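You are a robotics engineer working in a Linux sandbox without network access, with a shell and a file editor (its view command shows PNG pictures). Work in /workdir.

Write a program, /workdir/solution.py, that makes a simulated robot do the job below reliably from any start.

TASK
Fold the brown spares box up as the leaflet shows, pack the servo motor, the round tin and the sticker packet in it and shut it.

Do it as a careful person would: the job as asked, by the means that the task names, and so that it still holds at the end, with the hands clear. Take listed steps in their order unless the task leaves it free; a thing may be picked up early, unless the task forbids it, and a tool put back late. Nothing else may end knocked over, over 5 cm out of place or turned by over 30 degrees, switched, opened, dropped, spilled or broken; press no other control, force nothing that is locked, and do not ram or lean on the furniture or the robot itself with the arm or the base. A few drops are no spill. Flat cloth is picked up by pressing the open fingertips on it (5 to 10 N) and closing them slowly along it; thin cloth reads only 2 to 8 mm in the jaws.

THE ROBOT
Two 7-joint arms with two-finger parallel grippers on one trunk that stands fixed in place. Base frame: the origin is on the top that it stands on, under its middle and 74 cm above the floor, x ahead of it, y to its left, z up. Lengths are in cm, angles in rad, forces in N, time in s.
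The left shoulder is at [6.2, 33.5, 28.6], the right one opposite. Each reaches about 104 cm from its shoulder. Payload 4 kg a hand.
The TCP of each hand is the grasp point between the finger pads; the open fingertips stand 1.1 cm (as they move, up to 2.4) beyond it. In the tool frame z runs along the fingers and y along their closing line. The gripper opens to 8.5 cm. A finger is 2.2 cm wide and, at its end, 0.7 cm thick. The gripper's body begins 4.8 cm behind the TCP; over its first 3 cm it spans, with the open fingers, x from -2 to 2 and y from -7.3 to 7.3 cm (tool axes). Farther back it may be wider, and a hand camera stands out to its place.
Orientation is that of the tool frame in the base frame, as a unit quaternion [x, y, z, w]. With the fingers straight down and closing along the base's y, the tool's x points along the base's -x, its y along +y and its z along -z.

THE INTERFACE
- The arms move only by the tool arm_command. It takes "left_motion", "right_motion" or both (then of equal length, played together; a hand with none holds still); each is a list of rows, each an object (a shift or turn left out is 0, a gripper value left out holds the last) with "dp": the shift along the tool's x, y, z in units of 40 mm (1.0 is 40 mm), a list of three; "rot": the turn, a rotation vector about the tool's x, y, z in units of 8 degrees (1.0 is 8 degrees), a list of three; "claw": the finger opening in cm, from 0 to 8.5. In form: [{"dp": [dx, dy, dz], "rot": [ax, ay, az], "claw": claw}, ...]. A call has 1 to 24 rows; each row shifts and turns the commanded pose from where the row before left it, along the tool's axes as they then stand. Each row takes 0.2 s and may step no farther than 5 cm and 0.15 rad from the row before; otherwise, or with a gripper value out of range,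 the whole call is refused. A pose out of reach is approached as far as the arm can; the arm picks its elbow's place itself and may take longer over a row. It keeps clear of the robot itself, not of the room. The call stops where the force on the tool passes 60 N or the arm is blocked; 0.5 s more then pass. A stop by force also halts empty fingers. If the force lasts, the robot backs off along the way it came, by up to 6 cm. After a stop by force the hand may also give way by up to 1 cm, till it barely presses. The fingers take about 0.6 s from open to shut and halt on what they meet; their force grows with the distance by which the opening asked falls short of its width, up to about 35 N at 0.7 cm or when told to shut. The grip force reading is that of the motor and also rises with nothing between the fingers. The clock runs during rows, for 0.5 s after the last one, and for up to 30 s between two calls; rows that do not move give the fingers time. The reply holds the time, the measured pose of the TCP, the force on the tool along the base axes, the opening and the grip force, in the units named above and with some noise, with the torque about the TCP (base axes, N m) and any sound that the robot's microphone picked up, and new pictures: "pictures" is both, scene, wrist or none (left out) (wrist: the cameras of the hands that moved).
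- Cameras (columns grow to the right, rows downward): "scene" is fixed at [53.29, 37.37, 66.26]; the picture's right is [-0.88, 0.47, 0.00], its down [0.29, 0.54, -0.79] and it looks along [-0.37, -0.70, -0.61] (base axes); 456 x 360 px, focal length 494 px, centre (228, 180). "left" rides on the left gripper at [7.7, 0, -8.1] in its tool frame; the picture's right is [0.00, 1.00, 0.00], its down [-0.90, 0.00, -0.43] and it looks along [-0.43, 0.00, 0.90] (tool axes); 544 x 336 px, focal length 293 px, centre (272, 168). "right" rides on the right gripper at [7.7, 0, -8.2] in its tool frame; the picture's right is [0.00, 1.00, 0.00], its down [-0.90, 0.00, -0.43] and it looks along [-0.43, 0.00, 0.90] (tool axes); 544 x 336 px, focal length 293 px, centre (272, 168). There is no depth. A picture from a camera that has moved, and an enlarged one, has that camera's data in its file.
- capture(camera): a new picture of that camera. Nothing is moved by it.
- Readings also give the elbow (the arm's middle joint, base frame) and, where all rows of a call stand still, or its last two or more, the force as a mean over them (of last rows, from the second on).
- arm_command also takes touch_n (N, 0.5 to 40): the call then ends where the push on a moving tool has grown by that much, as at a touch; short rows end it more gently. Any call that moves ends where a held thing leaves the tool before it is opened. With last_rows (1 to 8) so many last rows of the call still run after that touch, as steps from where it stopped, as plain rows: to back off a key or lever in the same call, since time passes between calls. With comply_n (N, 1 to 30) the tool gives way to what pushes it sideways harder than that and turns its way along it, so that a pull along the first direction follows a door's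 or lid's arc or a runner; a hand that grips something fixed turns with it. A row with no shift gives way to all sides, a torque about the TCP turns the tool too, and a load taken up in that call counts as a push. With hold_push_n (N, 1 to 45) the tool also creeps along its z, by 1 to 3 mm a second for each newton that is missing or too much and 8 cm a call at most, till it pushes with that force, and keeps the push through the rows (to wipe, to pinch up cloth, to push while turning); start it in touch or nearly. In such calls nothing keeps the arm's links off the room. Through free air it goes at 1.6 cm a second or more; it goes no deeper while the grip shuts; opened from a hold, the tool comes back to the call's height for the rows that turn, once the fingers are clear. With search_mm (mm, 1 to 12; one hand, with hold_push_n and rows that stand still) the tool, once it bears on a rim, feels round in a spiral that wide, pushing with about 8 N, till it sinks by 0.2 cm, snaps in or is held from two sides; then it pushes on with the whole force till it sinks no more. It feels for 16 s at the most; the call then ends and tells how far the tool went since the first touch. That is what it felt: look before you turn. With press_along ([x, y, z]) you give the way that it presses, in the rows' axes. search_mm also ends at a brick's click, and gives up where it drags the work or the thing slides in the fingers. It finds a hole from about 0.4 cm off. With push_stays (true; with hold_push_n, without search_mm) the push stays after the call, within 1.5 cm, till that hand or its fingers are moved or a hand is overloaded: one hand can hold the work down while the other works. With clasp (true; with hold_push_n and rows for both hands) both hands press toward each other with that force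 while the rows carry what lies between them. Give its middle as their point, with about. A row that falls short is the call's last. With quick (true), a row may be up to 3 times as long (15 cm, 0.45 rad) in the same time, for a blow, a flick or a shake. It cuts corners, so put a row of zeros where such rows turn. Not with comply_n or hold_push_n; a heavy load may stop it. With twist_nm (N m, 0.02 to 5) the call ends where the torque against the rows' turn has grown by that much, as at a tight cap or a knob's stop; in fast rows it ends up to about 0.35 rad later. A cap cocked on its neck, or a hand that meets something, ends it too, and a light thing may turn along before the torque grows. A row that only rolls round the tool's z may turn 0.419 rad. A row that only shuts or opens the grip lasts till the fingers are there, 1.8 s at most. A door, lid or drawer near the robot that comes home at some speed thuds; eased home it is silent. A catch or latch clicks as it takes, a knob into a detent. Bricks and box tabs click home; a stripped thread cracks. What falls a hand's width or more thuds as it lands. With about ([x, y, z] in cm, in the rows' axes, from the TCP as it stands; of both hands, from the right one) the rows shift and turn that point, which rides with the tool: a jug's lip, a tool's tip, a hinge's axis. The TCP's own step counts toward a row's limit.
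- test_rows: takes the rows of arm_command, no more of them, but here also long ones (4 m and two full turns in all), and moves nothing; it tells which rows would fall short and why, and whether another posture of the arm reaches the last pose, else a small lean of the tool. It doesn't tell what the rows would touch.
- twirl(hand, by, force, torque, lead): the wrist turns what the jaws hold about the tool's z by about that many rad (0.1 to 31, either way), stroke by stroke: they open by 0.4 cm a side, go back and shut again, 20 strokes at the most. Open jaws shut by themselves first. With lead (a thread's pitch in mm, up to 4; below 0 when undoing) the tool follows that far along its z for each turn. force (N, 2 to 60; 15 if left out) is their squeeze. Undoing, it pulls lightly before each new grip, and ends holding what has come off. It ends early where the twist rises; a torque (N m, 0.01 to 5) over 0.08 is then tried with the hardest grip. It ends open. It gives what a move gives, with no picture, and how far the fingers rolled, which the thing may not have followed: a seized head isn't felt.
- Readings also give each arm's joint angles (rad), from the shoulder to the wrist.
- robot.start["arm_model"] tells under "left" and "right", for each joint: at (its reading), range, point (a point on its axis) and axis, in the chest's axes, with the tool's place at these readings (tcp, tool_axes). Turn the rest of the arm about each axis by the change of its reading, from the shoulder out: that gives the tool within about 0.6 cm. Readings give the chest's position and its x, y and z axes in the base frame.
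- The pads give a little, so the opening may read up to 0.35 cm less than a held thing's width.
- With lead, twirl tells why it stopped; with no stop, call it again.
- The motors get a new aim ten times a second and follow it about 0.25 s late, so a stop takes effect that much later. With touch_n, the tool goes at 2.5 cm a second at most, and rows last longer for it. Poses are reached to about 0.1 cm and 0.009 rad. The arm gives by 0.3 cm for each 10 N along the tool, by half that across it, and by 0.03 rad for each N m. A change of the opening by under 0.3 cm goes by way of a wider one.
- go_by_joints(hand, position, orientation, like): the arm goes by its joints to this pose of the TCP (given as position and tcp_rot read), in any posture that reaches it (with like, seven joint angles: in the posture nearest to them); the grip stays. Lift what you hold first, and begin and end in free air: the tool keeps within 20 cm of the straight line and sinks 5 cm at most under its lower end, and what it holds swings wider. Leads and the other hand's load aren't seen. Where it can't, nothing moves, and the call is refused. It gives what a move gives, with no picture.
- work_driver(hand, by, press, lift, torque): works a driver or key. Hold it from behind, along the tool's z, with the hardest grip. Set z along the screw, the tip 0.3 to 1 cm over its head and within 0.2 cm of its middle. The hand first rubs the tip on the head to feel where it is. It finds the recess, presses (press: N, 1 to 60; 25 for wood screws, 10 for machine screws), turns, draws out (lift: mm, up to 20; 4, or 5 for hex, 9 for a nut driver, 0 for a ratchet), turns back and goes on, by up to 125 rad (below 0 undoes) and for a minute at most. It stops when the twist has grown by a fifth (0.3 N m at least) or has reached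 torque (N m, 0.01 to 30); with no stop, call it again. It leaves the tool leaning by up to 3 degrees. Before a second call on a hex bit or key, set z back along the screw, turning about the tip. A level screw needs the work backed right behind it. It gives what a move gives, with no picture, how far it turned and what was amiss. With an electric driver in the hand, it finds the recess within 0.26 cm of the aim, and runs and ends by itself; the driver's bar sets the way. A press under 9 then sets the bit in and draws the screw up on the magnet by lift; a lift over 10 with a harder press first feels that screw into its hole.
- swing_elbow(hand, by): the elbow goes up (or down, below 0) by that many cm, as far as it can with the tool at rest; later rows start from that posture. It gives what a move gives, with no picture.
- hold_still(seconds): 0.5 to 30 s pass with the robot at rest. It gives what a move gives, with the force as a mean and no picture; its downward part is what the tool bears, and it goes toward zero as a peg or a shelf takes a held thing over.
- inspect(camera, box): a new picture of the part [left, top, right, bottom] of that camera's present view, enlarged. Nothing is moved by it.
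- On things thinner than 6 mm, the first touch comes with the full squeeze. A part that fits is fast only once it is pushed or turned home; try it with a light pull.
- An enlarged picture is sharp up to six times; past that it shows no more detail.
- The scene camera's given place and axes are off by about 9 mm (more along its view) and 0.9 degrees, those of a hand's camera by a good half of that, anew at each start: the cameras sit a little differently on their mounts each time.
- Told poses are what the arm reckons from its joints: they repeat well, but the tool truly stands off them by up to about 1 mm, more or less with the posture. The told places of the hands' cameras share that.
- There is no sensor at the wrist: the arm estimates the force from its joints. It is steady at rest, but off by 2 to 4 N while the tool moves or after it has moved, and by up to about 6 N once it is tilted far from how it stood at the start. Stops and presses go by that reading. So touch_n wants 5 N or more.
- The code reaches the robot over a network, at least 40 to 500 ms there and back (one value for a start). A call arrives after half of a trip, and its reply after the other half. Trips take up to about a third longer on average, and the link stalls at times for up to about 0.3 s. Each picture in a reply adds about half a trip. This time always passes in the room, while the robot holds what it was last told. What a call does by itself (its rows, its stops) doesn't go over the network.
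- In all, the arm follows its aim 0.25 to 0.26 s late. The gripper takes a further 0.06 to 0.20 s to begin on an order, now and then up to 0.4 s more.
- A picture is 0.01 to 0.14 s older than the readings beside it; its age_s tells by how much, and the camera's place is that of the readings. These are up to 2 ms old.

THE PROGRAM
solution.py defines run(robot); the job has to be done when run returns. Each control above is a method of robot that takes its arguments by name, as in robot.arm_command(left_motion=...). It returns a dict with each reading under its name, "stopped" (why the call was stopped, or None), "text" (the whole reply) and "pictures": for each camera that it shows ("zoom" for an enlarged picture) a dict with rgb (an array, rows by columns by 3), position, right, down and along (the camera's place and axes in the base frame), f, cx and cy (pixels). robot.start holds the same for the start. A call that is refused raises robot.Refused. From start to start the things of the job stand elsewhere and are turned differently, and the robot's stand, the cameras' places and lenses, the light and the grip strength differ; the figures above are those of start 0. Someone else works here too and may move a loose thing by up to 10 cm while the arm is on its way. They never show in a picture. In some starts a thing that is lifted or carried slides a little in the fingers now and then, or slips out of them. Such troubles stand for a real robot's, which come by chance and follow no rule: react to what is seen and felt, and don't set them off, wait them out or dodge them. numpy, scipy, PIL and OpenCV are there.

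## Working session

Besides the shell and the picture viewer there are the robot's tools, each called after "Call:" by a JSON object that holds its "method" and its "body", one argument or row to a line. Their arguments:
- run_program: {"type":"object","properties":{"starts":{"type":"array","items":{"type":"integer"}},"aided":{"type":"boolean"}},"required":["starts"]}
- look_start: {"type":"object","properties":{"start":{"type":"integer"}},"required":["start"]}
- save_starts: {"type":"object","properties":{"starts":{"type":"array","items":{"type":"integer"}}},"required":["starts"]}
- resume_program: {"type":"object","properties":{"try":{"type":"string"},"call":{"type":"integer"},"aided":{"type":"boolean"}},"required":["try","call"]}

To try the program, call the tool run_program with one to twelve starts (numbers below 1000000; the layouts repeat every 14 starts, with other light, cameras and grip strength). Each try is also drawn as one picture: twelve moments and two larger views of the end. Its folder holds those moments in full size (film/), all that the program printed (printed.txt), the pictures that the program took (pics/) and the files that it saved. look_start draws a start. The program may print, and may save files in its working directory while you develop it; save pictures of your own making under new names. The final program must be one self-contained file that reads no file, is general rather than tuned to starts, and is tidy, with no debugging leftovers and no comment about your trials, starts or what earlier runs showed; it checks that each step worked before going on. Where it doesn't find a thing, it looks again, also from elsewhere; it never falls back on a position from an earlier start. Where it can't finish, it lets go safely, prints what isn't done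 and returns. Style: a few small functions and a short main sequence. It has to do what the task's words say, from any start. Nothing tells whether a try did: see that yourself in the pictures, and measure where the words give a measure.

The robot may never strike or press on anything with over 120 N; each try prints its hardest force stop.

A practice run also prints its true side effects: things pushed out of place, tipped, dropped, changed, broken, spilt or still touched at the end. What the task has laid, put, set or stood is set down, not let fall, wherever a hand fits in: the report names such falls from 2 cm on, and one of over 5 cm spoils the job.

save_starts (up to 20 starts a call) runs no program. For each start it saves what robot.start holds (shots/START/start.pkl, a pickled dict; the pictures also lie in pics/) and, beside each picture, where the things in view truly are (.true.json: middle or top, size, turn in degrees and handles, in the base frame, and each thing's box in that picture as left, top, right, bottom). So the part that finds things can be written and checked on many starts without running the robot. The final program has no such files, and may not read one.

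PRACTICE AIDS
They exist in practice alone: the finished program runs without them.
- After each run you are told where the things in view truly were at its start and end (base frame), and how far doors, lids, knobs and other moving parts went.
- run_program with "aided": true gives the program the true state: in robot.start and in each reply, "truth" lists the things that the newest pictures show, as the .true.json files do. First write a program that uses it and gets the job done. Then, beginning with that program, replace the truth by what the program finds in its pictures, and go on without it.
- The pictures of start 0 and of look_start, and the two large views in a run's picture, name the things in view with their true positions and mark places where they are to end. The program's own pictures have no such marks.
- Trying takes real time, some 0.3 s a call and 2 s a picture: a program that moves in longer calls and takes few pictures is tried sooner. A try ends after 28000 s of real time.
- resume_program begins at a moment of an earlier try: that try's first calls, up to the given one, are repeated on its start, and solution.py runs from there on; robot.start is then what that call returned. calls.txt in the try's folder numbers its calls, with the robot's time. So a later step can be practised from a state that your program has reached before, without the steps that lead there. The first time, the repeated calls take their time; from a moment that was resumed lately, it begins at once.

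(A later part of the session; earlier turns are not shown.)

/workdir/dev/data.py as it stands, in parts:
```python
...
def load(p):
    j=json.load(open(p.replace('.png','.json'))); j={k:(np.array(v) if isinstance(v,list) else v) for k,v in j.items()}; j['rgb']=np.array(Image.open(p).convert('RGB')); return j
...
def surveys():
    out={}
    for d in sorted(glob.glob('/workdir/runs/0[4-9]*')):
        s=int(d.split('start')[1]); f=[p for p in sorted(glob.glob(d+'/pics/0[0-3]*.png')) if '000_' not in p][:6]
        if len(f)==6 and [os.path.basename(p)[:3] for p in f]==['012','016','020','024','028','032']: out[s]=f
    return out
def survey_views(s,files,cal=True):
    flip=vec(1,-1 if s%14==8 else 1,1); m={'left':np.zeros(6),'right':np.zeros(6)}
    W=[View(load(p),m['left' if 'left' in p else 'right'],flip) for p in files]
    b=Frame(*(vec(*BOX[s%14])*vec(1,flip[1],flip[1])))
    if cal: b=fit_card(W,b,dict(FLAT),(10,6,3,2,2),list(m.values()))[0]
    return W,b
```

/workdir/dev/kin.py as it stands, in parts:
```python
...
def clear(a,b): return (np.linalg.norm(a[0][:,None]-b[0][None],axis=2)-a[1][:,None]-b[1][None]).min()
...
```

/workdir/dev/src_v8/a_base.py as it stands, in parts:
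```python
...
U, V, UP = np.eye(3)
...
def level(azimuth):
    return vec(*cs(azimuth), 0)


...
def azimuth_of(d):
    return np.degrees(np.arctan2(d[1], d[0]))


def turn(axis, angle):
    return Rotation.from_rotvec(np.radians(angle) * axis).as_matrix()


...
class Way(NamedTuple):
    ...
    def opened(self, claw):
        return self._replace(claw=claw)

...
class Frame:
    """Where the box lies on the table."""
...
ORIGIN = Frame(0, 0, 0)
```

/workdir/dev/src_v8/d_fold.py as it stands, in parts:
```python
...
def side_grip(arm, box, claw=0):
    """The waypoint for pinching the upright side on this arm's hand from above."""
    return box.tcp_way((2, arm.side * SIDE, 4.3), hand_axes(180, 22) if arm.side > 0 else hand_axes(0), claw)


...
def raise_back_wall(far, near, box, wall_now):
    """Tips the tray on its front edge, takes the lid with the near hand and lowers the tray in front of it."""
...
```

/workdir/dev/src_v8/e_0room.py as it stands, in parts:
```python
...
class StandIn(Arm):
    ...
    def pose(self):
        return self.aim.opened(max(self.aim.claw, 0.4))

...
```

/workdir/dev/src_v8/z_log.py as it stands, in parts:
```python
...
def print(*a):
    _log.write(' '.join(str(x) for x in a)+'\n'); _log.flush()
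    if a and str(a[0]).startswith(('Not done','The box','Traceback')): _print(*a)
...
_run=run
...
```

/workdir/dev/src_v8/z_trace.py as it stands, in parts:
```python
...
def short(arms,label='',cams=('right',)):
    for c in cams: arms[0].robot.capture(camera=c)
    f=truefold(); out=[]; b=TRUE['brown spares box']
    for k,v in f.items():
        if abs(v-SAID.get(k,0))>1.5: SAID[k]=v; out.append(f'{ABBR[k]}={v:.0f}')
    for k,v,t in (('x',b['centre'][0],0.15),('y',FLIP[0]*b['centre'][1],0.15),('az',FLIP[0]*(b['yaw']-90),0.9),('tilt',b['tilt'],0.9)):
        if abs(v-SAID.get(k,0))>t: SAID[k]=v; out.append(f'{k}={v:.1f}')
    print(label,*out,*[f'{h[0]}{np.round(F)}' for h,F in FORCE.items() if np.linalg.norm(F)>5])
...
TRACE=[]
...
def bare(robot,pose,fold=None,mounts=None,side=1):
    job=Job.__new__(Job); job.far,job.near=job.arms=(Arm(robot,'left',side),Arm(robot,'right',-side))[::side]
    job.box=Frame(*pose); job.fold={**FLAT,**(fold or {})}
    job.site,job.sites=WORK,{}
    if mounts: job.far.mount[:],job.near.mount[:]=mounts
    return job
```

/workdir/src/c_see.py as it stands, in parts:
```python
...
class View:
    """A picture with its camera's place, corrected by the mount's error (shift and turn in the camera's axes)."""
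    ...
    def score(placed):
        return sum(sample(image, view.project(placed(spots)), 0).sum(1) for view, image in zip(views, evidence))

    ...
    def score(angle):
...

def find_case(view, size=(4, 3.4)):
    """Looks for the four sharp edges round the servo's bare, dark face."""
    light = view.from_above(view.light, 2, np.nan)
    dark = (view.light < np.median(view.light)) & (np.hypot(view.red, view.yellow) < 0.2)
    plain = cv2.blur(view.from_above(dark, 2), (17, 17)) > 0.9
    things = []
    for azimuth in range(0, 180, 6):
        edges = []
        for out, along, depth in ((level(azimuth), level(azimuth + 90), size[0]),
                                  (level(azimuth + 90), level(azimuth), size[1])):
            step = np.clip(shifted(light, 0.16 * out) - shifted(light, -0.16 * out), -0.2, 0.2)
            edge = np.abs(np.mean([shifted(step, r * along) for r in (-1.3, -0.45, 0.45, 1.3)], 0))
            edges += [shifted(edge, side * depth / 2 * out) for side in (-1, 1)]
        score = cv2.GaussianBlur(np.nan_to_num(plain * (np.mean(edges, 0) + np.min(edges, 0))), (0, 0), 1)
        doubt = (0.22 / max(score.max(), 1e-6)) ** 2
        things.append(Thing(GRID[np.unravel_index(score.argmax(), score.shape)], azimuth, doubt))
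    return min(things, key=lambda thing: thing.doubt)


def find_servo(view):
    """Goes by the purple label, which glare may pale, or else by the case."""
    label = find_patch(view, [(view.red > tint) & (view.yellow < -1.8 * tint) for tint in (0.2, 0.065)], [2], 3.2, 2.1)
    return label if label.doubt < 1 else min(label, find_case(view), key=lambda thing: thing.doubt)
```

```bash
cd /workdir && cat src/f_main.py src/z_log.py src/z_trace.py src/z_x.py; ls runs/083_start512; sed -n 325,395p runs/083_start512/calls.txt | cut -c1-220
```

```text
# ---------------------------------------------------------------- the job

WORK = Frame(34.8, -16.3, 0)
SPREAD = (13, 13, 36)


def posts(arm, site, shift=0):
    """Where a hand's camera sees the site, as far as in reach: from its own side, the front and the other side."""
    ways = [site.tcp_way((u, v * arm.side, z), hand_axes(camera * arm.side, lean), 8.5).moved(shift)
            for u, v, z, camera, lean in ((-4, 18, 28, 90, 15), (8, 4, 26, 0, 5), (-4, -3, 28, -90, 0))]
    return [way for way in ways if arm.spare_reach(way.wrist()) > 0]


def expected(wanted, also):
    return dict(also, **{crease: np.mean(span) for crease, span in wanted.items()})


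class Job:
    """What is known of the box: where it lies, how far each crease is folded and where each step is to be done."""

    def __init__(self, robot):
        side = 1 if robot.start["left_position"][1] + robot.start["right_position"][1] < 0 else -1
        self.far, self.near = self.arms = (Arm(robot, "left", side), Arm(robot, "right", -side))[::side]
        self.box, self.fold = WORK, dict(FLAT)
        self.room, self.site, self.sites, self.things = None, WORK, {}, {}

    def views(self, count, shift=0):
        """Pictures by both hands from so many of their posts, or with none from where they are."""
        if not count:
            return [arm.view() for arm in self.arms]
        for arm in self.arms[::-1]:
            with suppress(Trouble):
                arm.stand_at(posts(arm, self.site, shift)[0])
        return [arm.view(post) for arm in self.arms for post in posts(arm, self.site, shift)[count - 1::-1]]

    def look(self, creases=(), guesses=({},), holding=False):
        """Finds the box, at its last place or farther off, in one of the guessed shapes; measures these creases."""
        for count in (0, 0) if holding else (1, 3):
            views, fits = self.views(count), []
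            for guess, moved in product(guesses, (False, True)):
                fold = {**self.fold, **guess}
                near = search_card(views, fold, self.box, SPREAD) if moved else self.box
                fits.append(measure_card(views, near, fold, creases))
                if fits[-1][2] > 0.82:
                    break
            box, fold, share = max(fits, key=lambda fit: fit[2])
            if share > 0.6:
                self.box, self.fold = box, fold
                return
        raise Trouble("the box is not seen in the shape that it should have")

    def calibrate(self, spread):
        """Finds the flat card and learns from it how the hands' cameras sit on their mounts. Returns the views."""
        mounts = [arm.mount for arm in self.arms]
        for shift in (0, vec(0, -4, 6)):
            views = self.views(3, shift)
            near = fit_card(views, search_card(views, self.fold, self.box, spread), self.fold, (20, 10))[0]
            box, _, share = fit_card(views, near, self.fold, (10, 6, 3, 2, 2), mounts)
            if share > 0.6:
                self.box = box
                return views
            for mount in mounts:
                mount.fill(0)
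        raise Trouble("the flat box is not seen clearly")

    def place(self, site):
        """Slides the box to a site, in legs so short that it is found again after each."""
        self.site = site
        for leeway in np.linspace(0.9, 1.8, 8):
            if np.all(np.abs(self.box.pose - site.pose) < leeway * vec(1, 1, 3)):
                return
            goal = self.box.toward(site, 16 / max(np.linalg.norm(site.origin - self.box.origin), 16))
            at_sides = [arm for arm, side in ((self.near, "side-"), (self.far, "side+")) if self.fold[side] > 60]
            if at_sides:
                shift_tray(at_sides, self.box, goal)
            else:
                drag_card(self.far, self.box, goal)
            self.box = goal
            self.look()
        raise Trouble("the box would not slide to where both hands reach it")

    def step(self, name, action, wanted, also=(), tries=3, holding=False):
        """Does the action till each crease in wanted is seen within its range. Also tells other creases' new angles."""
        for _ in range(tries):
            if name in self.sites:
                self.place(self.sites[name])
            before, trouble = dict(self.fold), None
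            try:
                action()
            except Trouble as error:
                if holding:
                    raise
                trouble = error
                self.let_go()
            after = expected(wanted, also)
            halfway = {crease: (before[crease] + angle) / 2 for crease, angle in after.items()}
            self.look(list(wanted), (before, halfway, after) if trouble else (after, halfway, before), holding)
            if not trouble and all(low <= self.fold[crease] <= high for crease, (low, high) in wanted.items()):
                return
        raise trouble or Trouble(f"{name} would not fold")

    def let_go(self):
        """Frees both hands, a shut one that may be holding the card down last."""
        for arm in sorted(self.arms, key=lambda arm: -arm.pose.claw):
            with suppress(Trouble):
                arm.let_go(4)


class Rehearsal:
    """Takes the job's place to choose a site for each step and to gather the points that must be kept clear."""

    def __init__(self, job):
        self.far, self.near = self.arms = [StandIn(arm) for arm in job.arms]
        self.box, self.fold, self.room = ORIGIN, dict(job.fold), job.room
        self.start, self.usual, self.sites, self.busy = job.box, WORK, {}, []

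    def look(self, *_, **__):
        pass

    def step(self, name, action, wanted, also=(), holding=False, **_):
        with suppress(Trouble):
            action()
        if holding:
            return
        site = self.sites[name] = choose_site(self.room, self.arms, self.fold, self.start, self.usual)
        self.busy += [self.start.toward(site, share).point(card_points(self.fold)) for share in np.linspace(0, 1, 12)]
        for arm in self.arms:
            self.busy += [site.point(ball[:3]) for ball in np.vstack(arm.balls) if ball[2] - ball[3] < 2.2]
            arm.balls, arm.touches = [], []
        self.start = self.usual = site.moved(self.box.origin)
        self.box, self.fold = ORIGIN, {**self.fold, **expected(wanted, also)}


def clear_table(job, busy):
    """Sets aside the things to pack that lie in the way of the card or the hands, the longest first."""
    def lies_clear(points):
        return distances(points, np.vstack(busy)).min() > 0.8

    for name in sorted(job.things, key=lambda name: -KINDS[name].length):
        if not lies_clear(rim(KINDS[name], job.things[name])):
            move_thing(job, name, lies_clear, busy)
            job.look()


def lay_out(job):
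    """Looks the table over, plans where each step has room and slides the card to the first site."""
    views = job.calibrate((24, 21, 78))
    job.things = sight_things(views)
    job.room = Room(views, job.box, job.things.values())
    rehearsal = Rehearsal(job)
    for stage in (fold_tray, fold_lid, shut_box):
        stage(rehearsal)
    job.sites = rehearsal.sites
    clear_table(job, rehearsal.busy)
    job.place(next(iter(job.sites.values())))
    job.calibrate(SPREAD)


def fold_tray(job):
    far, near = job.arms
    square, splayed = (78, 110), (60, 98)
    job.step("the far side", lambda: fold_side(far, near, job.box, job.fold["side+"]), {"side+": (72, 104)})
    job.step("the near side", lambda: fold_side(near, far, job.box, job.fold["side-"]), {"side-": (72, 104)})
    job.step("the far back ear", lambda: fold_back_ear(far, near, job.box), {"side+": splayed, "back ear+": square})
    job.step("the near back ear", lambda: fold_back_ear(near, far, job.box), {"side-": splayed, "back ear-": square})
    job.step("the far front ear", lambda: fold_front_ear(far, near, job.box, 1), {"front ear+": square})
    job.step("the near front ear", lambda: fold_front_ear(far, near, job.box, -1), {"front ear-": square})
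    job.step("the sides", lambda: straighten_sides(job.arms, job.box), {"side+": (81, 97), "side-": (81, 97)})
    job.step("the front wall", lambda: crease_front(near, far, job.box),
             {"front wall": (20, 52), "inner wall": (25, 75)})
    far.clicks = near.clicks = 0
    job.step("the inner wall", lambda: lock_front(far, near, job.box), {"front wall": (80, 102)},
             {"wall top": 90, "inner wall": 90, "side+": 90, "side-": 90})


def crease_lid(job):
    """Raises the back wall and, with the lid held upright, folds the wings and then the flap."""
    def find_tray():
        job.box = box.moved(1.1 * U)
        job.look(["back wall"], [{"back wall": 77, "lid": 13}], holding=True)

    (far, near), box = job.arms, job.box
    raise_back_wall(far, near, box, job.fold["back wall"])
    find_tray()
    if box.local(job.box.origin)[0] > 1.8:
        draw_under_lid(far, job.box, box)
        find_tray()
    for arm, holder, wing in ((far, near, "wing+"), (near, far, "wing-")):
        pinch(holder, "the lid")
        job.step(f"the {arm.name} wing", lambda: fold_wing(arm, box), {wing: (80, 112)}, holding=True)
        if arm is far:
            hand_lid_over(near, far, box)
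    fold_flap(far, near, job.box)


def fold_lid(job):
    job.step("the wings and the flap", lambda: crease_lid(job),
             {"back wall": (20, 49), "wing+": (78, 114), "wing-": (78, 114), "flap": (40, 80)}, {"lid": 0}, tries=4)


def fill_box(job):
    """Slides the empty box to where it will be shut and packs the things clear of where wings and flap come down."""
    def lies_inside(points):
        u, v, _ = job.box.local(points).T
        return -8 < u.min() and u.max() < 6.2 and np.abs(v).max() < 7

    job.place(job.sites.pop("the lid"))
    for name in KINDS:
        move_thing(job, name, lies_inside, (), job.box)


def shut_box(job):
    job.look(["back wall"])
    job.step("the lid", lambda: shut_lid(job.far, job.near, job.box, job.fold),
             {"back wall": (80, 100), "lid": (80, 100)}, {"flap": 88})
    if job.fold["back wall"] + job.fold["lid"] < 175:
        raise Trouble("the lid stands ajar")


def run(robot):
    job = Job(robot)
    stages = {"laying the card out": lay_out, "folding the tray": fold_tray, "folding the lid": fold_lid,
              "packing": fill_box, "shutting the box": shut_box}
    for done, stage in enumerate(stages.values()):
        try:
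            stage(job)
        except Trouble as trouble:
            job.let_go()
            print(f"Not done: {', '.join(list(stages)[done:])} ({trouble}).")
            return
    print("The box is folded, packed and shut.")


import pickle, traceback
np.set_printoptions(precision=1, suppress=True, linewidth=200)
_log=open('log.txt','w'); _print=print
def print(*a):
    _log.write(' '.join(str(x) for x in a)+'\n'); _log.flush()
    if a and str(a[0]).startswith(('Not done','The box','Traceback')): _print(*a)
NAMES={'right side':'side+','left side':'side-','right front ear':'front ear+','left front ear':'front ear-','right back ear':'back ear+','left back ear':'back ear-','front wall':'front wall','wall top':'wall top','inner wall':'inner wall','back wall':'back wall','lid':'lid','right lid wing':'wing+','left lid wing':'wing-','lid flap':'flap'}
ABBR={'side+':'S+','side-':'S-','front ear+':'FE+','front ear-':'FE-','back ear+':'BE+','back ear-':'BE-','front wall':'FW','wall top':'WT','inner wall':'IW','back wall':'BW','lid':'LID','wing+':'W+','wing-':'W-','flap':'FL'}
TRUE={}; COUNT=[0]; FLIP=[1]
_ai=Arm.__init__
def _init(s,*a): _ai(s,*a); FLIP[0]=s.flip[1]
Arm.__init__=_init
def truefold():
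    return {(v if FLIP[0]>0 else v.translate(str.maketrans('+-','-+'))):TRUE[k]['now'] for k,v in NAMES.items() if k in TRUE}
class Spy:
    def __init__(s,robot): s.r=robot; s.start=robot.start; s.Refused=robot.Refused
    def __getattr__(s,name):
        def f(**kw):
            COUNT[0]+=1
            try: r=getattr(s.r,name)(**kw)
            except s.Refused as e: COUNT[0]-=1; print('refused',name,str(e)[:200]); raise
            for x in r.get('truth') or []: TRUE[x['name'].replace('brown spares box ','')]=x
            if r.get('stopped') and 'as much as was asked' not in r['stopped'] and not DRAG: print(f'[{COUNT[0]}]','lost' if 'held thing left' in r['stopped'] else r['stopped'][:100])
            for l in r['text'].split('\n'):
                if l.startswith('heard') or 'out of reach' in l: print(f'[{COUNT[0]}]',l[:150])
            for h in ('left','right'):
                if h+'_ft_force' in r and np.linalg.norm(r[h+"_ft_force"])>42: print(f'[{COUNT[0]}] F',h,np.round(r[h+'_ft_force']),np.array(r[h+'_position']))
            return r
        return f
_measure=measure_card
def measure_card(views,box,fold,creases):
    r=_measure(views,box,fold,creases)
    tf=truefold()
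    print(f'[{COUNT[0]}]',r[0].pose,f'q{r[2]:.2f}',*[f'{ABBR[k]}={r[1][k]:.0f}'+(f'({tf[k]:.0f})' if k in tf else '') for k in creases])
    pickle.dump(dict(pics=[v.picture for v in views],flip=FLIP[0],mounts=[v.mount.copy() for v in views],box=box.pose,fold=dict(fold),creases=creases,got=(r[0].pose,r[1],r[2]),true=tf),open(f'v{COUNT[0]:03d}_look.pkl','wb'))
    return r
_cal=Job.calibrate
def calibrate(job,*a):
    try: return _cal(job,*a)
    finally: print(f'[{COUNT[0]}] cal',job.box.pose,*[str(a.mount.round(1)) for a in job.arms])
Job.calibrate=calibrate
def _wrap(name,find):
    def f(view):
        t=find(view)
        if sys._getframe(1).f_code.co_name in('find_thing','take'):
            print(f'[{COUNT[0]}]',name[:9],t.centre[:2],f'{t.azimuth:.0f} d{t.doubt:.1f}')
            pickle.dump(dict(pics=[view.picture],flip=FLIP[0],mounts=[view.mount.copy()]),open(f'v{COUNT[0]:03d}_thing.pkl','wb'))
        return t
    return f
import sys
for _k in KINDS: KINDS[_k]=KINDS[_k]._replace(find=_wrap(_k,KINDS[_k].find))
_ct=clear_table
def clear_table(job,busy):
    print('room',job.room.edge.pose,job.room.leaflet and job.room.leaflet.pose,*[f'{k[:3]}{t.centre[:2]}' for k,t in job.things.items()]); print(*dict.fromkeys(str(s.pose) for s in job.sites.values())); _ct(job,busy)
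_dc=drag_card
DRAG=[]
def drag_card(arm,box,goal):
    print('drag'); DRAG.append(1)
    try: _dc(arm,box,goal)
    finally: DRAG.clear()
_st=shift_tray
def shift_tray(*a): print('shift'); _st(*a)
_hc=Arm.holds_card
def holds_card(s):
    r=_hc(s)
    if not r and not isinstance(s,StandIn):
        print(f'[{COUNT[0]}] nohold',s.name,s.pose.claw,s.pose.p)
        for c in('left','right'): s.robot.capture(camera=c)
    return r
Arm.holds_card=holds_card
_lg=Job.let_go
def let_go(job): print(f'[{COUNT[0]}] LETGO',sys.exc_info()[1]); _lg(job)
Job.let_go=let_go
_run=run
def run(robot):
    try: _run(Spy(robot))
    except Exception: print(traceback.format_exc())
SAID={}
def short(arms,label='',cams=('right',)):
    for c in cams: arms[0].robot.capture(camera=c)
    f=truefold(); out=[]; b=TRUE['brown spares box']
    for k,v in f.items():
        if abs(v-SAID.get(k,0))>1.5: SAID[k]=v; out.append(f'{ABBR[k]}={v:.0f}')
    for k,v,t in (('x',b['centre'][0],0.15),('y',FLIP[0]*b['centre'][1],0.15),('az',FLIP[0]*(b['yaw']-90),0.9),('tilt',b['tilt'],0.9)):
        if abs(v-SAID.get(k,0))>t: SAID[k]=v; out.append(f'{k}={v:.1f}')
    print(label,*out,*[f'{h[0]}{np.round(F)}' for h,F in FORCE.items() if np.linalg.norm(F)>5])
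FORCE={}
_note=Arm.note
def note(s,r):
    _note(s,r)
    for h in('left','right'): FORCE[h]=np.array(r[h+'_ft_force'])
Arm.note=note
_go=Arm.go
TRACE=[]
def go(s,*path,**k):
    if not TRACE: return _go(s,*path,**k)
    if all(w is path[0] or (np.allclose(w.p,path[0].p) and w.claw==path[0].claw) for w in path):
        r=_go(s,*path,**k); short([s],f'{s.name[0]}z{s.pose.p[2]:.1f}o{s.pose.claw:.1f}',TRACE); return r
    for i,w in enumerate(path):
        r=_go(s,w,**k); short([s],f'{i} o{s.pose.claw:.1f}/{w.claw:.1f} e{s.pose.p-w.p}',TRACE)
    return r
Arm.go=go
def bare(robot,pose,fold=None,mounts=None,side=1):
    job=Job.__new__(Job); job.far,job.near=job.arms=(Arm(robot,'left',side),Arm(robot,'right',-side))[::side]
    job.box=Frame(*pose); job.fold={**FLAT,**(fold or {})}
    job.site,job.sites=WORK,{}
    if mounts: job.far.mount[:],job.near.mount[:]=mounts
    return job
STATE= ([33.013, -22.563, -15.637], {'front wall': 91.3, 'wall top': 90.0, 'inner wall': 90.0, 'back wall': 0.0, 'lid': 0.0, 'flap': 0.0, 'side+': 91.8, 'front ear+': 84.7, 'back ear+': 90.2, 'wing+': 0.0, 'side-': 89.7, 'front ear-': 85.6, 'back ear-': 92.2, 'wing-': 0.0}, [[-0.216, 0.291, -0.286, -0.086, 0.307, -0.123], [0.622, -0.031, 0.954, 0.309, -0.075, 0.127]])
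SKIP_DRAW=True
def _run(robot):
    global raise_back_wall, draw_under_lid, fold_flap, swing_lid, tuck_flap
    job=bare(robot,*STATE,side=-1); far,near=job.arms
    near.aim=near.aim.opened(0)
    job.room=Room.__new__(Room); job.room.edge=Frame(61,-16.5,-44.6); job.room.leaflet=Frame(34,6.7,-131)
    job.things={n:Thing(vec(x,y,0),a,0.3) for n,x,y,a in (('servo motor',20.9,-41.5,160),('round tin',23,-49.8,0),('sticker packet',54.4,-14.6,21))}
    job.room.ends=np.sort(job.room.edge.local(np.array([*FEET,vec(20.9,-41.5,0),vec(42.2,-27.8,0),job.room.leaflet.origin]))[:,1])[[0,-1]]
    job.site=job.box; job.sites={'the lid':Frame(38.5,-23.5,4.4)}
    real=raise_back_wall
    def first(*a):
        global raise_back_wall
        raise_back_wall=real; short(job.arms,'start',('scene',))
    raise_back_wall=first
    def traced(f,cams=('scene',)):
        def g(*a):
            TRACE[:]=cams
            try: return f(*a)
            finally: TRACE.clear(); short(job.arms,'after '+f.__name__,cams)
        return g
    draw_under_lid=(lambda *a:None) if SKIP_DRAW else traced(draw_under_lid)
    swing_lid=traced(swing_lid); tuck_flap=traced(tuck_flap)
    try:
        fold_lid(job); fill_box(job); shut_box(job); print('The box is done')
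    except Trouble as t:
        job.let_go(); print('Not done',t)
calls.txt
film
film.png
pics
printed.txt
solution.py
325 824.6 s capture
326 837.8 s go_by_joints
327 839.8 s arm_command
328 842.1 s arm_command
329 843.8 s arm_command
330 846.2 s go_by_joints
331 847.6 s arm_command
332 853.1 s arm_command
333 855.9 s arm_command
334 857.0 s arm_command
335 858.2 s arm_command
336 859.9 s arm_command
337 868.9 s go_by_joints
338 870.4 s arm_command
339 872.8 s arm_command
340 874.4 s arm_command
341 876.3 s arm_command
342 878.0 s arm_command
343 878.9 s arm_command
344 881.0 s arm_command
345 882.6 s arm_command
346 885.1 s arm_command
347 886.4 s arm_command
348 887.8 s arm_command
349 889.3 s arm_command
350 891.4 s go_by_joints
351 893.3 s arm_command
352 897.8 s go_by_joints
353 899.9 s arm_command
354 900.0 s capture
355 900.3 s capture
356 904.1 s go_by_joints
357 906.0 s arm_command
358 907.8 s arm_command
359 909.5 s arm_command
360 911.2 s arm_command
361 912.6 s arm_command
362 915.5 s go_by_joints
363 917.6 s arm_command
364 918.8 s go_by_joints
365 920.0 s arm_command
366 920.2 s capture
367 920.4 s capture
368 922.7 s go_by_joints
369 934.8 s go_by_joints
370 936.6 s arm_command
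371 938.3 s arm_command
372 941.3 s arm_command
373 943.8 s arm_command
374 948.4 s arm_command
375 949.9 s arm_command
376 951.8 s arm_command
377 953.3 s arm_command
378 954.5 s arm_command
379 958.4 s arm_command
380 959.8 s arm_command
381 961.5 s arm_command
382 963.1 s arm_command
383 965.2 s arm_command
384 967.7 s go_by_joints
385 968.9 s arm_command
386 980.8 s go_by_joints
387 982.5 s arm_command
388 982.6 s capture
389 982.9 s capture
390 986.4 s go_by_joints
391 998.6 s go_by_joints
392 1000.4 s arm_command
393 1002.0 s arm_command
394 1005.1 s arm_command
395 1007.5 s arm_command
```

```bash
cd /workdir && ls runs/083_start512/film; ls runs/083_start512/pics | grep png | tail -30; cat runs/083_start512/printed.txt | cut -c1-300; sed -n 395,470p runs/083_start512/calls.txt | tr '\n' ';' | sed 's/arm_command/A/g; s/go_by_joints/J/g'
```

```text
00_0s.png
01_52s.png
02_79s.png
03_116s.png
04_170s.png
05_249s.png
06_316s.png
07_490s.png
08_679s.png
09_891s.png
10_999s.png
11_1179s.png
240_right.png
241_left.png
259_right.png
260_left.png
278_right.png
279_left.png
296_right.png
297_left.png
309_right.png
310_left.png
325_right.png
326_left.png
337_right.png
338_left.png
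359_right.png
360_left.png
371_right.png
372_left.png
403_right.png
404_left.png
415_right.png
416_left.png
438_right.png
439_left.png
461_right.png
462_left.png
484_right.png
485_left.png
507_right.png
508_left.png
Not done: folding the lid, packing, shutting the box (the lid did not stay in the near hand).
395 1007.5 s A;396 1011.0 s A;397 1012.6 s A;398 1014.5 s A;399 1016.0 s A;400 1017.2 s A;401 1021.0 s A;402 1022.5 s A;403 1024.2 s A;404 1025.8 s A;405 1028.1 s A;406 1030.8 s J;407 1032.0 s A;408 1043.9 s J;409 1045.6 s A;410 1045.7 s capture;411 1046.0 s capture;412 1049.8 s J;413 1061.8 s J;414 1063.7 s A;415 1065.3 s A;416 1068.4 s A;417 1070.9 s A;418 1074.8 s A;419 1076.4 s A;420 1078.3 s A;421 1079.7 s A;422 1081.0 s A;423 1085.0 s A;424 1086.4 s A;425 1087.9 s A;426 1089.5 s A;427 1091.6 s A;428 1094.2 s J;429 1095.5 s A;430 1107.3 s J;431 1109.0 s A;432 1109.1 s capture;433 1109.4 s capture;434 1113.0 s J;435 1125.1 s J;436 1127.0 s A;437 1128.6 s A;438 1131.7 s A;439 1134.1 s A;440 1138.3 s A;441 1139.7 s A;442 1141.6 s A;443 1143.0 s A;444 1144.2 s A;445 1148.1 s A;446 1149.6 s A;447 1151.0 s A;448 1152.7 s A;449 1154.5 s A;450 1157.1 s J;451 1158.3 s A;452 1170.2 s J;453 1171.8 s A;454 1172.0 s capture;455 1172.2 s capture;456 1175.0 s A;457 1176.7 s A;458 1177.9 s A;459 1179.4 s A;
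```

View /workdir/runs/083_start512/film.png

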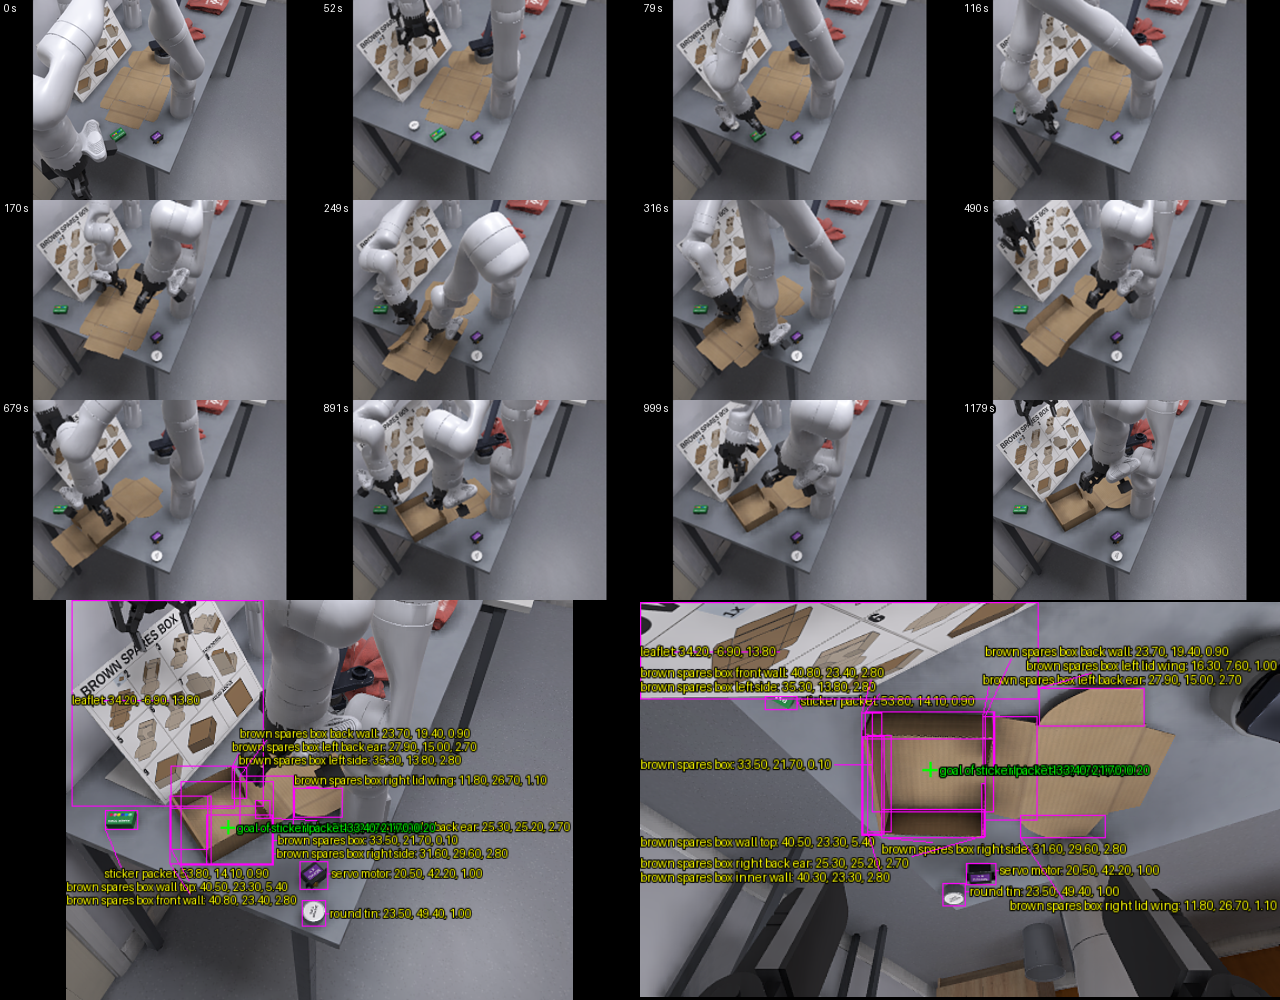

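```bash
cd /workdir && cat dev/p7.py; echo -----; cat dev/p10.py; echo -----; cat dev/p11.py; nproc
```

```text
exec(open('/workdir/dev/data.py').read())
n=0; ch=0
for d in sorted(glob.glob('/workdir/runs/0[67]*')):
    if not os.path.exists(d+'/log.txt'): continue
    for m in re.finditer(r'\[(\d+)\] (servo mot|sticker p) \[(.*)\] (-?\d+) d([\d.]+|inf)',open(d+'/log.txt').read()):
        f=f'{d}/v{int(m[1]):03d}_thing.pkl'
        if not os.path.exists(f): continue
        D=pickle.load(open(f,'rb')); v=View(D['pics'][0],D['mounts'][0],vec(1,D['flip'],1))
        t=(find_servo if m[2][1]=='e' else find_packet)(v); n+=1
        c=np.array(m[3].split(),float); dd=float(m[5])
        if (min(dd,t.doubt)<2.7) and (np.linalg.norm(c-t.centre[:2])>0.3 or abs(dd-t.doubt)>0.6 or abs((t.azimuth-float(m[4])+90)%180-90)>6): print(d[-12:],m[0],'->',f'{t.centre[:2]}{t.azimuth%180:.0f} d{t.doubt:.1f}')
print(n)
-----
exec(open('/workdir/dev/data.py').read())
from multiprocessing import Pool
import random
def warp(p,k):
    r,y,g=k; gain=g*np.exp(vec(2*r+y,y-r,-r-2*y)/3)
    return dict(p,rgb=np.uint8(np.clip(p['rgb']*gain,0,255)))
KS=[(0,0,1),(-.2,-.16,1.05),(.2,.2,1),(-.15,.1,0.7),(.15,-.12,0.7),(0,0,1.3),(0,0,0.6)]
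def look(f):
    D=pickle.load(open(f,'rb')); p0,f0,q0=D['got']; out=[]
    if q0<0.7: return
    for k in KS:
        V_=[View(warp(p,k),m,vec(1,D['flip'],1)) for p,m in zip(D['pics'],D['mounts'])]
        b,fo,q=measure_card(V_,Frame(*D['box']),dict(D['fold']),D['creases'])
        out.append((np.abs(b.pose-p0)[:2].max(),max([abs(fo[c]-f0[c]) for c in D['creases']]+[0]),q-q0))
    return f,out
def thing(a):
    f,name,c,dd=a; D=pickle.load(open(f,'rb')); out=[]
    for k in KS:
        t={'ser':find_servo,'sti':find_packet,'rou':find_tin}[name](View(warp(D['pics'][0],k),D['mounts'][0],vec(1,D['flip'],1)))
        out.append((np.linalg.norm(t.centre[:2]-c),t.doubt))
    return f,name,dd,out
if __name__=='__main__':
    S=surveys(); W,b=survey_views(307,S[307],False)
    near=fit_card(W,search_card(W,dict(FLAT),WORK,(24,21,78)),dict(FLAT),(20,10))[0]
    b,_,q=fit_card(W,near,dict(FLAT),(10,6,3,2,2),[W[0].mount,W[-1].mount]); th=sight_things(W); R=Room(W,b,th.values())
    print(b.pose,q,W[0].mount,W[-1].mount,{k:t.centre[:2] for k,t in th.items()},R.edge.pose,R.leaflet and R.leaflet.pose)
    random.seed(1); P=Pool(2)
    fs=random.sample(glob.glob('runs/078_*/v*_look.pkl'),70)
    R=[r for r in P.map(look,fs) if r]; A=np.array([r[1] for r in R])
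    np.set_printoptions(precision=2)
    print('pos',A[:,:,0].max(0),'\nang',A[:,:,1].max(0),np.percentile(A[:,:,1],90,axis=0),'\nq',A[:,:,2].min(0))
    T=[]
    for d in glob.glob('runs/078_*'):
        for m in re.finditer(r'\[(\d+)\] (servo mot|sticker p|round tin) \[(.*)\] (-?\d+) d([\d.]+|inf)',open(d+'/log.txt').read()):
            if float(m[5])<1: T.append((f'{d}/v{int(m[1]):03d}_thing.pkl',m[2][:3],np.array(m[3].split(),float),float(m[5])))
    R=P.map(thing,T)
    for n in ('ser','sti','rou'):
        A=np.array([r[3] for r in R if r[1]==n]); print(n,len(A),'off>0.5',(A[:,:,0]>0.5).sum(0),'unsure',(A[:,:,1]>1).sum(0),'sure+wrong',((A[:,:,0]>0.7)&(A[:,:,1]<1)).sum(0))
-----
exec(open('/workdir/dev/data.py').read())
S=surveys(); W,b=survey_views(500,S[500]); m=W[-1].mount
fs=[f for f in sorted(glob.glob('runs/083_start500/pics/*_right.png')) if int(os.path.basename(f)[:3])>380][:18]
for f in fs:
    v=View(load(f),m); out=''
    for size in ((4,3.4),(3.9,3.3),(4,3.6)):
        t0=time.time(); c=find_case(v,size); out+=f' | {c.centre[:2]}{c.azimuth%180:.0f} {c.doubt:.2f}'
    print(f[-13:-10],out,f'{time.time()-t0:.1f}s')
2
```

```bash
cd /workdir && python3 - <<'E'
s=open('src/c_see.py').read()
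s=s.replace('def find_case(view, size=(4, 3.4)):','def find_case(view):')
s=s.replace('''        for out, along, depth in ((level(azimuth), level(azimuth + 90), size[0]),
                                  (level(azimuth + 90), level(azimuth), size[1])):
''','''        for aside, depth in ((0, 4), (90, 3.5)):
            out, along = level(azimuth + aside), level(azimuth + aside + 90)
''')
s=s.replace('''        doubt = (0.22 / max(score.max(), 1e-6)) ** 2
''','''        doubt = (0.22 / max(score.max(), 1e-6)) ** 4
''')
open('src/c_see.py','w').write(s)
open('src/z_x.py','w').write('''def _run(robot):
    job=bare(robot,(0,0,0),{'front wall': 91.3, 'wall top': 90.0, 'inner wall': 90.0, 'side+': 91.8, 'front ear+': 84.7, 'back ear+': 90.2, 'side-': 89.7, 'front ear-': 85.6, 'back ear-': 92.2},side=-1); far,near=job.arms
    g=side_grip(far,ORIGIN); az=azimuth_of((far.pose.R@g.R.T)[:,0]); o=far.pose.p-turn(UP,az)@g.p
    box=job.box=Frame(o[0],o[1],az); print('box',box.pose,'z',o[2]); near.aim=near.aim.opened(0)
    short(job.arms,'start',('scene','left','right'))
    TRACE[:]=('scene','left')
    global go_together
    gt=go_together
    def go_together(a,e):
        gt(a,e); short(job.arms,f'together n{near.pose.claw:.2f} f{far.pose.claw:.2f} e{near.pose.p-e[1].p} {far.pose.p-e[0].p}',('scene','left','right'))
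    near.jump=lambda w:None; far.enter=lambda w:None
    try: raise_back_wall(far,near,box,0)
    except Trouble as t: print('Not done',t)
    TRACE.clear(); short(job.arms,'end',('scene',))
''')
E
cat dev/data.py | head -30
cat > dev/p11.py <<'E'
exec(open('/workdir/dev/data.py').read())
S=surveys(); W,b=survey_views(500,S[500]); m=W[-1].mount
fs=[f for f in sorted(glob.glob('runs/083_start500/pics/*_right.png')) if int(os.path.basename(f)[:3])>380][:30]
for f in fs:
    v=View(load(f),m); c=find_servo(v)
    print(f[-13:-10],f' | {c.centre[:2]}{c.azimuth%180:.0f} {c.doubt:.2f}')
E
dev/mk.sh src/[a-f]_*.py src/z_log.py src/z_trace.py src/z_x.py; (python3 dev/p11.py > /tmp/p11.txt 2>&1; python3 dev/p7.py > /tmp/p7.txt 2>&1 ) & sleep 1
```

```text
import glob,json,re,pickle,time,os,numpy as np
from PIL import Image
exec(''.join(open(f).read() for f in sorted(glob.glob('/workdir/src/[a-f]_*.py'))))
np.set_printoptions(precision=1,suppress=True,linewidth=200)
BOX={0:(29.2,-21.8,13),1:(25.2,-27.7,20),2:(30.6,-19,12),3:(34.7,-20.5,1),4:(28.8,-22.8,8),5:(26.9,-21.1,-8),6:(26.9,-28.7,4),7:(29,-25.6,27),8:(19.9,16.3,50),9:(25.9,-15.9,16),10:(26.1,-20.7,16),11:(28.2,-26.9,17),12:(29.9,-25.9,-30),13:(30.7,-26.9,19)}
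def load(p):
    j=json.load(open(p.replace('.png','.json'))); j={k:(np.array(v) if isinstance(v,list) else v) for k,v in j.items()}; j['rgb']=np.array(Image.open(p).convert('RGB')); return j
def starts():
    out={}
    for d in sorted(glob.glob('/workdir/shots/*')):
        out[int(os.path.basename(d))]=list(pickle.load(open(d+'/start.pkl','rb'))['pictures'].values())
    return out
def surveys():
    out={}
    for d in sorted(glob.glob('/workdir/runs/0[4-9]*')):
        s=int(d.split('start')[1]); f=[p for p in sorted(glob.glob(d+'/pics/0[0-3]*.png')) if '000_' not in p][:6]
        if len(f)==6 and [os.path.basename(p)[:3] for p in f]==['012','016','020','024','028','032']: out[s]=f
    return out
def survey_views(s,files,cal=True):
    flip=vec(1,-1 if s%14==8 else 1,1); m={'left':np.zeros(6),'right':np.zeros(6)}
    W=[View(load(p),m['left' if 'left' in p else 'right'],flip) for p in files]
    b=Frame(*(vec(*BOX[s%14])*vec(1,flip[1],flip[1])))
    if cal: b=fit_card(W,b,dict(FLAT),(10,6,3,2,2),list(m.values()))[0]
    return W,b
```

Call:
{"method": "resume_program", "body": {
  "try": "083_start512",
  "call": 370,
  "aided": true
}}

```text
start 512: the program ran to its end; ended at 979 s after 70 calls; force stops 0; side effects: spares lid is still touched; spares flap is still touched; picture: runs/084_start512/film.png
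truly, at the start (base frame, cm): brown spares box middle [19.9, 16.3, 0.1], turned 140.0 degrees; servo motor middle [20.5, 42.2, 1.0], turned 19.0 degrees; brown spares box inside top [19.8, 16.2, 0.2], turned 140.0 degrees; round tin middle [42.2, 27.6, 1.0], turned 11.0 degrees; sticker packet middle [34.4, 35.1, 0.9], turned 19.0 degrees; leaflet middle [34.3, -7.0, 13.8], turned -139.0 degrees; brown spares box left side middle [28.1, 9.4, 0.1], turned to -0.0 degrees (shut 90.0, open 0.0); brown spares box left front ear middle [34.6, 17.1, 0.1], turned to -0.0 degrees (shut 90.0, open 0.0); brown spares box left back ear middle [21.6, 1.7, 0.1], turned to 0.0 degrees (shut 90.0, open 0.0); brown spares box front wall middle [26.4, 24.0, 0.1], turned to -0.0 degrees (shut 90.0, open 0.0); brown spares box wall top middle [28.3, 26.2, 0.1], turned to -0.0 degrees (shut 90.0, open 0.0); brown spares box inner wall middle [30.1, 28.4, 0.1], turned to -0.0 degrees (shut 90.0, open 0.0); brown spares box back wall middle [13.4, 8.6, 0.1], turned to -0.0 degrees (shut 90.0, open 0.0); brown spares box left lid wing middle [14.3, -5.5, 0.1], turned to 0.0 degrees (shut 90.0, open 0.0); brown spares box right side middle [11.7, 23.2, 0.1], turned to -0.0 degrees (shut 90.0, open 0.0); brown spares box lid middle [7.1, 1.1, 0.1], turned to 0.0 degrees (shut 90.0, open 0.0)
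truly, at the end (base frame, cm): brown spares box middle [34.8, 22.9, 0.2], turned 105.0 degrees; servo motor middle [20.5, 42.2, 1.0], turned 19.0 degrees; brown spares box inside top [34.7, 22.9, 0.3], turned 105.0 degrees; round tin middle [23.5, 49.4, 1.0], turned 54.0 degrees; sticker packet middle [53.8, 14.1, 0.9], turned -21.0 degrees; brown spares box lid flap middle [25.7, 20.7, 21.7], turned to -0.1 degrees (shut 90.0, open 0.0); brown spares box right lid wing middle [23.1, 30.1, 12.6], turned to -0.2 degrees (shut 90.0, open 0.0); brown spares box lid middle [25.7, 20.6, 12.3], turned to 21.7 degrees (shut 90.0, open 0.0); brown spares box left lid wing middle [28.2, 11.1, 12.8], turned to 0.1 degrees (shut 90.0, open 0.0); brown spares box right back ear middle [26.6, 26.2, 2.9], turned to 92.3 degrees (shut 90.0, open 0.0); brown spares box back wall middle [26.6, 20.8, 2.8], turned to 67.8 degrees (shut 90.0, open 0.0); brown spares box right side middle [32.7, 30.8, 2.8], turned to 89.9 degrees (shut 90.0, open 0.0); brown spares box left back ear middle [29.5, 16.0, 3.0], turned to 94.8 degrees (shut 90.0, open 0.0); brown spares box left side middle [36.9, 15.1, 3.0], turned to 89.4 degrees (shut 90.0, open 0.0); brown spares box wall top middle [41.8, 24.9, 5.5], turned to 91.9 degrees (shut 90.0, open 0.0); leaflet middle [34.2, -6.9, 13.8], turned -139.0 degrees
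truly, parts that move: brown spares box left side turns from 90 (shut) to 0 (open) degrees: -0 at the start, -0 to 144.9 on the way, 89.4 at the end; brown spares box left front ear turns from 90 (shut) to 0 (open) degrees: -0 at the start, -14.6 to 162.9 on the way, 89.6 at the end; brown spares box left back ear turns from 90 (shut) to 0 (open) degrees: 0 at the start, -14.6 to 161.9 on the way, 94.8 at the end; brown spares box front wall turns from 90 (shut) to 0 (open) degrees: -0 at the start, -0.5 to 90.5 on the way, 89.5 at the end; brown spares box wall top turns from 90 (shut) to 0 (open) degrees: -0 at the start, -0 to 93.2 on the way, 91.9 at the end; brown spares box inner wall turns from 90 (shut) to 0 (open) degrees: -0 at the start, -0 to 133.1 on the way, 87.3 at the end; brown spares box back wall turns from 90 (shut) to 0 (open) degrees: -0 at the start, -4.8 to 67.8 on the way, 67.8 at the end; brown spares box left lid wing turns from 90 (shut) to 0 (open) degrees: 0 at the start, 0 to 0.1 on the way, 0.1 at the end
```

```bash
cd /workdir; cat runs/084_start512/log.txt; cat /tmp/p11.txt /tmp/p7.txt; ls runs/084_start512/pics | grep png | tail -50 | tr '\n' ' '
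```

```text
box [ 33.  -22.2 -14.9] z -0.03000000000000025
start S-=90 S+=90 FE-=90 FE+=90 BE-=92 BE+=95 FW=90 WT=92 IW=87 x=32.8 y=-22.4 az=-15.0
rz4.3o0.2 y=-22.2
0 o0.2/0.0 e[-0.  -0.  -0.1] BW=-3 tilt=10.0
1 o0.2/0.0 e[-0.  -0.   0.1] BW=-5 x=32.5 tilt=20.0
2 o0.2/0.0 e[-0.  0.  0.] x=31.7 y=-21.8 tilt=35.0
3 o0.2/0.0 e[-0.  -0.1  0. ] x=30.5 y=-21.6 az=-14.0 tilt=50.0
4 o0.2/0.0 e[ 0.1 -0.   0.2] BW=-3 x=29.6 y=-21.4 tilt=59.0
lz37.7o8.5 LID=-3
0 o8.5/8.5 e[-0.  -0.1  0. ] BW=-1 FL=-14
1 o6.5/6.5 e[-0.1 -0.1  0.1] BW=8 LID=5 FL=-22
2 o3.1/3.0 e[-0.  -0.1  0.1] BW=15 LID=16 FL=-14 az=-15.0 r[-2. -2. -5.]
3 o1.5/1.5 e[-0.  -0.   0.1] LID=21
lz33.3o0.2 BW=20 LID=14 FL=-4 az=-14.0
together n0.21 f0.21 e[-0.1 -0.   0. ] [0.  0.1 0. ] BW=32 LID=9 x=30.4 y=-21.6 az=-15.0 tilt=51.0
together n0.21 f0.21 e[-0.1 -0.   0. ] [0.  0.1 0. ] BW=41 x=31.1 tilt=42.0
together n0.21 f0.21 e[-0. -0.  0.] [ 0.  0. -0.] BW=50 x=31.8 y=-21.9 tilt=34.0
together n0.21 f0.21 e[-0.1 -0.   0. ] [-0.   0.   0.1] BW=59 x=32.3 y=-22.1 tilt=25.0
rz6.4o3.5 BW=50 LID=14 FL=-1 x=33.3 y=-22.5 tilt=26.0
0 o3.5/3.5 e[-0.1 -0.   0. ]
1 o3.5/3.5 e[-0.1 -0.1  0.1]
lz20.3o0.2 BW=68 LID=22 x=34.8 y=-22.9 tilt=1.0
end
382  | [ 32.5 -41.3]111 0.31
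386  | [ 32.6 -41.2]111 0.32
393  | [ 32.6 -29.8]48 0.77
396  | [ 32.6 -29.8]48 0.37
399  | [ 32.5 -29.9]48 1.20
402  | [ 32.5 -29.9]48 1.48
405  | [ 22.6 -25.4]36 6.24
409  | [11.6 -1.5]24 2.80
412  | [ 32.6 -29.8]48 1.05
414  | [ 32.5 -29.8]48 1.09
418  | [ 32.5 -29.8]54 1.78
421  | [ 32.5 -29.8]54 0.92
424  | [ 32.5 -29.9]54 1.17
427  | [ 32.6 -29.9]48 1.61
430  | [ 23.  -25.5]132 6.24
433  | [ 32.5 -29.8]48 3.07
437  | [ 32.6 -29.8]48 0.95
439  | [ 32.5 -29.8]48 1.19
443  | [ 32.5 -29.9]54 1.72
446  | [ 32.5 -29.8]54 1.06
449  | [ 32.5 -29.9]48 1.01
452  | [ 32.5 -29.9]48 1.68
455  | [ 22.  -25.1]36 7.19
458  | [ 32.5 -29.8]48 2.60
461  | [ 32.6 -29.8]48 1.12
463  | [ 32.6 -29.8]48 1.18
468  | [ 32.5 -29.8]54 1.72
471  | [ 32.5 -29.8]54 1.07
474  | [ 32.5 -29.9]54 1.18
477  | [ 32.5 -29.9]48 1.56
s/063_start8 [37] sticker p [0. 0.] 0 dinf -> [ 35.8 -35.6]70 d1.9
s/063_start8 [40] sticker p [ 33.5 -34.6] 72 d1.3 -> [ 34.3 -35. ]161 d0.4
/065_start43 [304] servo mot [62.5  5.4] 52 d8.6 -> [61.1  5.2]144 d2.6
/066_start51 [317] servo mot [6.5 5.4] 121 d6.9 -> [ 33.5 -37.7]0 d1.9
/066_start78 [36] sticker p [0. 0.] 0 dinf -> [ 54.7 -13.5]23 d0.1
/066_start92 [36] sticker p [ 54.3 -13.8] 22 d0.9 -> [ 54.4 -14.2]22 d0.0
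070_start120 [437] servo mot [ 21.1 -41.3] 137 d1.4 -> [ 20.7 -41.9]160 d0.3
070_start134 [36] sticker p [0. 0.] 0 dinf -> [ 54.2 -13.5]22 d0.1
070_start148 [36] sticker p [ 53.7 -13.9] 22 d0.9 -> [ 53.9 -14.3]22 d0.1
070_start148 [411] servo mot [  7.3 -25.9] 135 d7.4 -> [ 20.6 -41.8]162 d0.2
070_start148 [417] servo mot [  7.3 -25.8] 134 d7.5 -> [ 20.6 -41.8]160 d0.2
070_start148 [423] servo mot [  7.4 -25.2] 132 d8.1 -> [ 20.6 -41.7]158 d0.4
070_start148 [429] servo mot [  7.5 -24.7] 131 d8.5 -> [ 20.6 -41.8]159 d0.2
070_start148 [435] servo mot [  7.5 -24.2] 130 d8.9 -> [ 20.6 -41.8]162 d0.3
070_start148 [441] servo mot [  7.5 -24.2] 130 d8.8 -> [ 20.6 -41.7]156 d0.3
070_start148 [447] servo mot [  7.4 -25.1] 132 d8.0 -> [ 20.6 -41.8]158 d0.2
070_start148 [453] servo mot [  7.4 -24.9] 132 d8.1 -> [ 20.6 -41.7]156 d0.4
070_start148 [459] servo mot [  7.5 -24.7] 131 d8.5 -> [ 20.6 -41.8]161 d0.3
070_start148 [465] servo mot [  7.4 -25.3] 133 d8.0 -> [ 20.6 -41.7]157 d0.2
/070_start63 [348] sticker p [0. 0.] 0 dinf -> [ 11.  -50.1]25 d1.8
078_start213 [308] servo mot [57.4  8.9] 49 d4.0 -> [50.2  1.4]36 d1.6
306
424_scene.png 425_left.png 426_right.png 428_scene.png 429_left.png 431_scene.png 432_left.png 434_scene.png 435_left.png 437_scene.png 438_left.png 440_scene.png 441_left.png 443_scene.png 444_left.png 446_scene.png 447_left.png 449_scene.png 450_left.png 452_scene.png 453_left.png 455_scene.png 456_left.png 458_scene.png 459_left.png 461_scene.png 462_left.png 464_scene.png 465_left.png 466_right.png 468_scene.png 469_left.png 470_right.png 472_scene.png 473_left.png 474_right.png 476_scene.png 477_left.png 478_right.png 480_scene.png 481_left.png 483_scene.png 484_left.png 486_scene.png 487_left.png 489_scene.png 490_left.png 491_scene.png 
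```

```bash
cd /workdir && python3 - <<'E'
s=open('src/z_x.py').read()
s=s.replace("    TRACE[:]=('scene','left')\n","""    ng=near.go
    def g2(*a,**k):
        r=ng(*a,**k)
        if a[-1].claw in (0,1.5): short(job.arms,f'near o{near.pose.claw:.2f} e{near.pose.p-a[-1].p}',('scene','left'))
        return r
    near.go=g2
""")
open('src/z_x.py','w').write(s)
E
dev/mk.sh src/[a-f]_*.py src/z_log.py src/z_trace.py src/z_x.py; cd runs/084_start512/pics; python3 /workdir/dev/mont.py 4 400 446_scene.png 449_scene.png 452_scene.png 455_scene.png 447_left.png 450_left.png 453_left.png 456_left.png 458_scene.png 461_scene.png 464_scene.png 468_scene.png 459_left.png 462_left.png 465_left.png 469_left.png; ls /workdir/pics/m.png pics/m.png
```

```text
/workdir/pics/m.pngls: cannot access 'pics/m.png': No such file or directory
```

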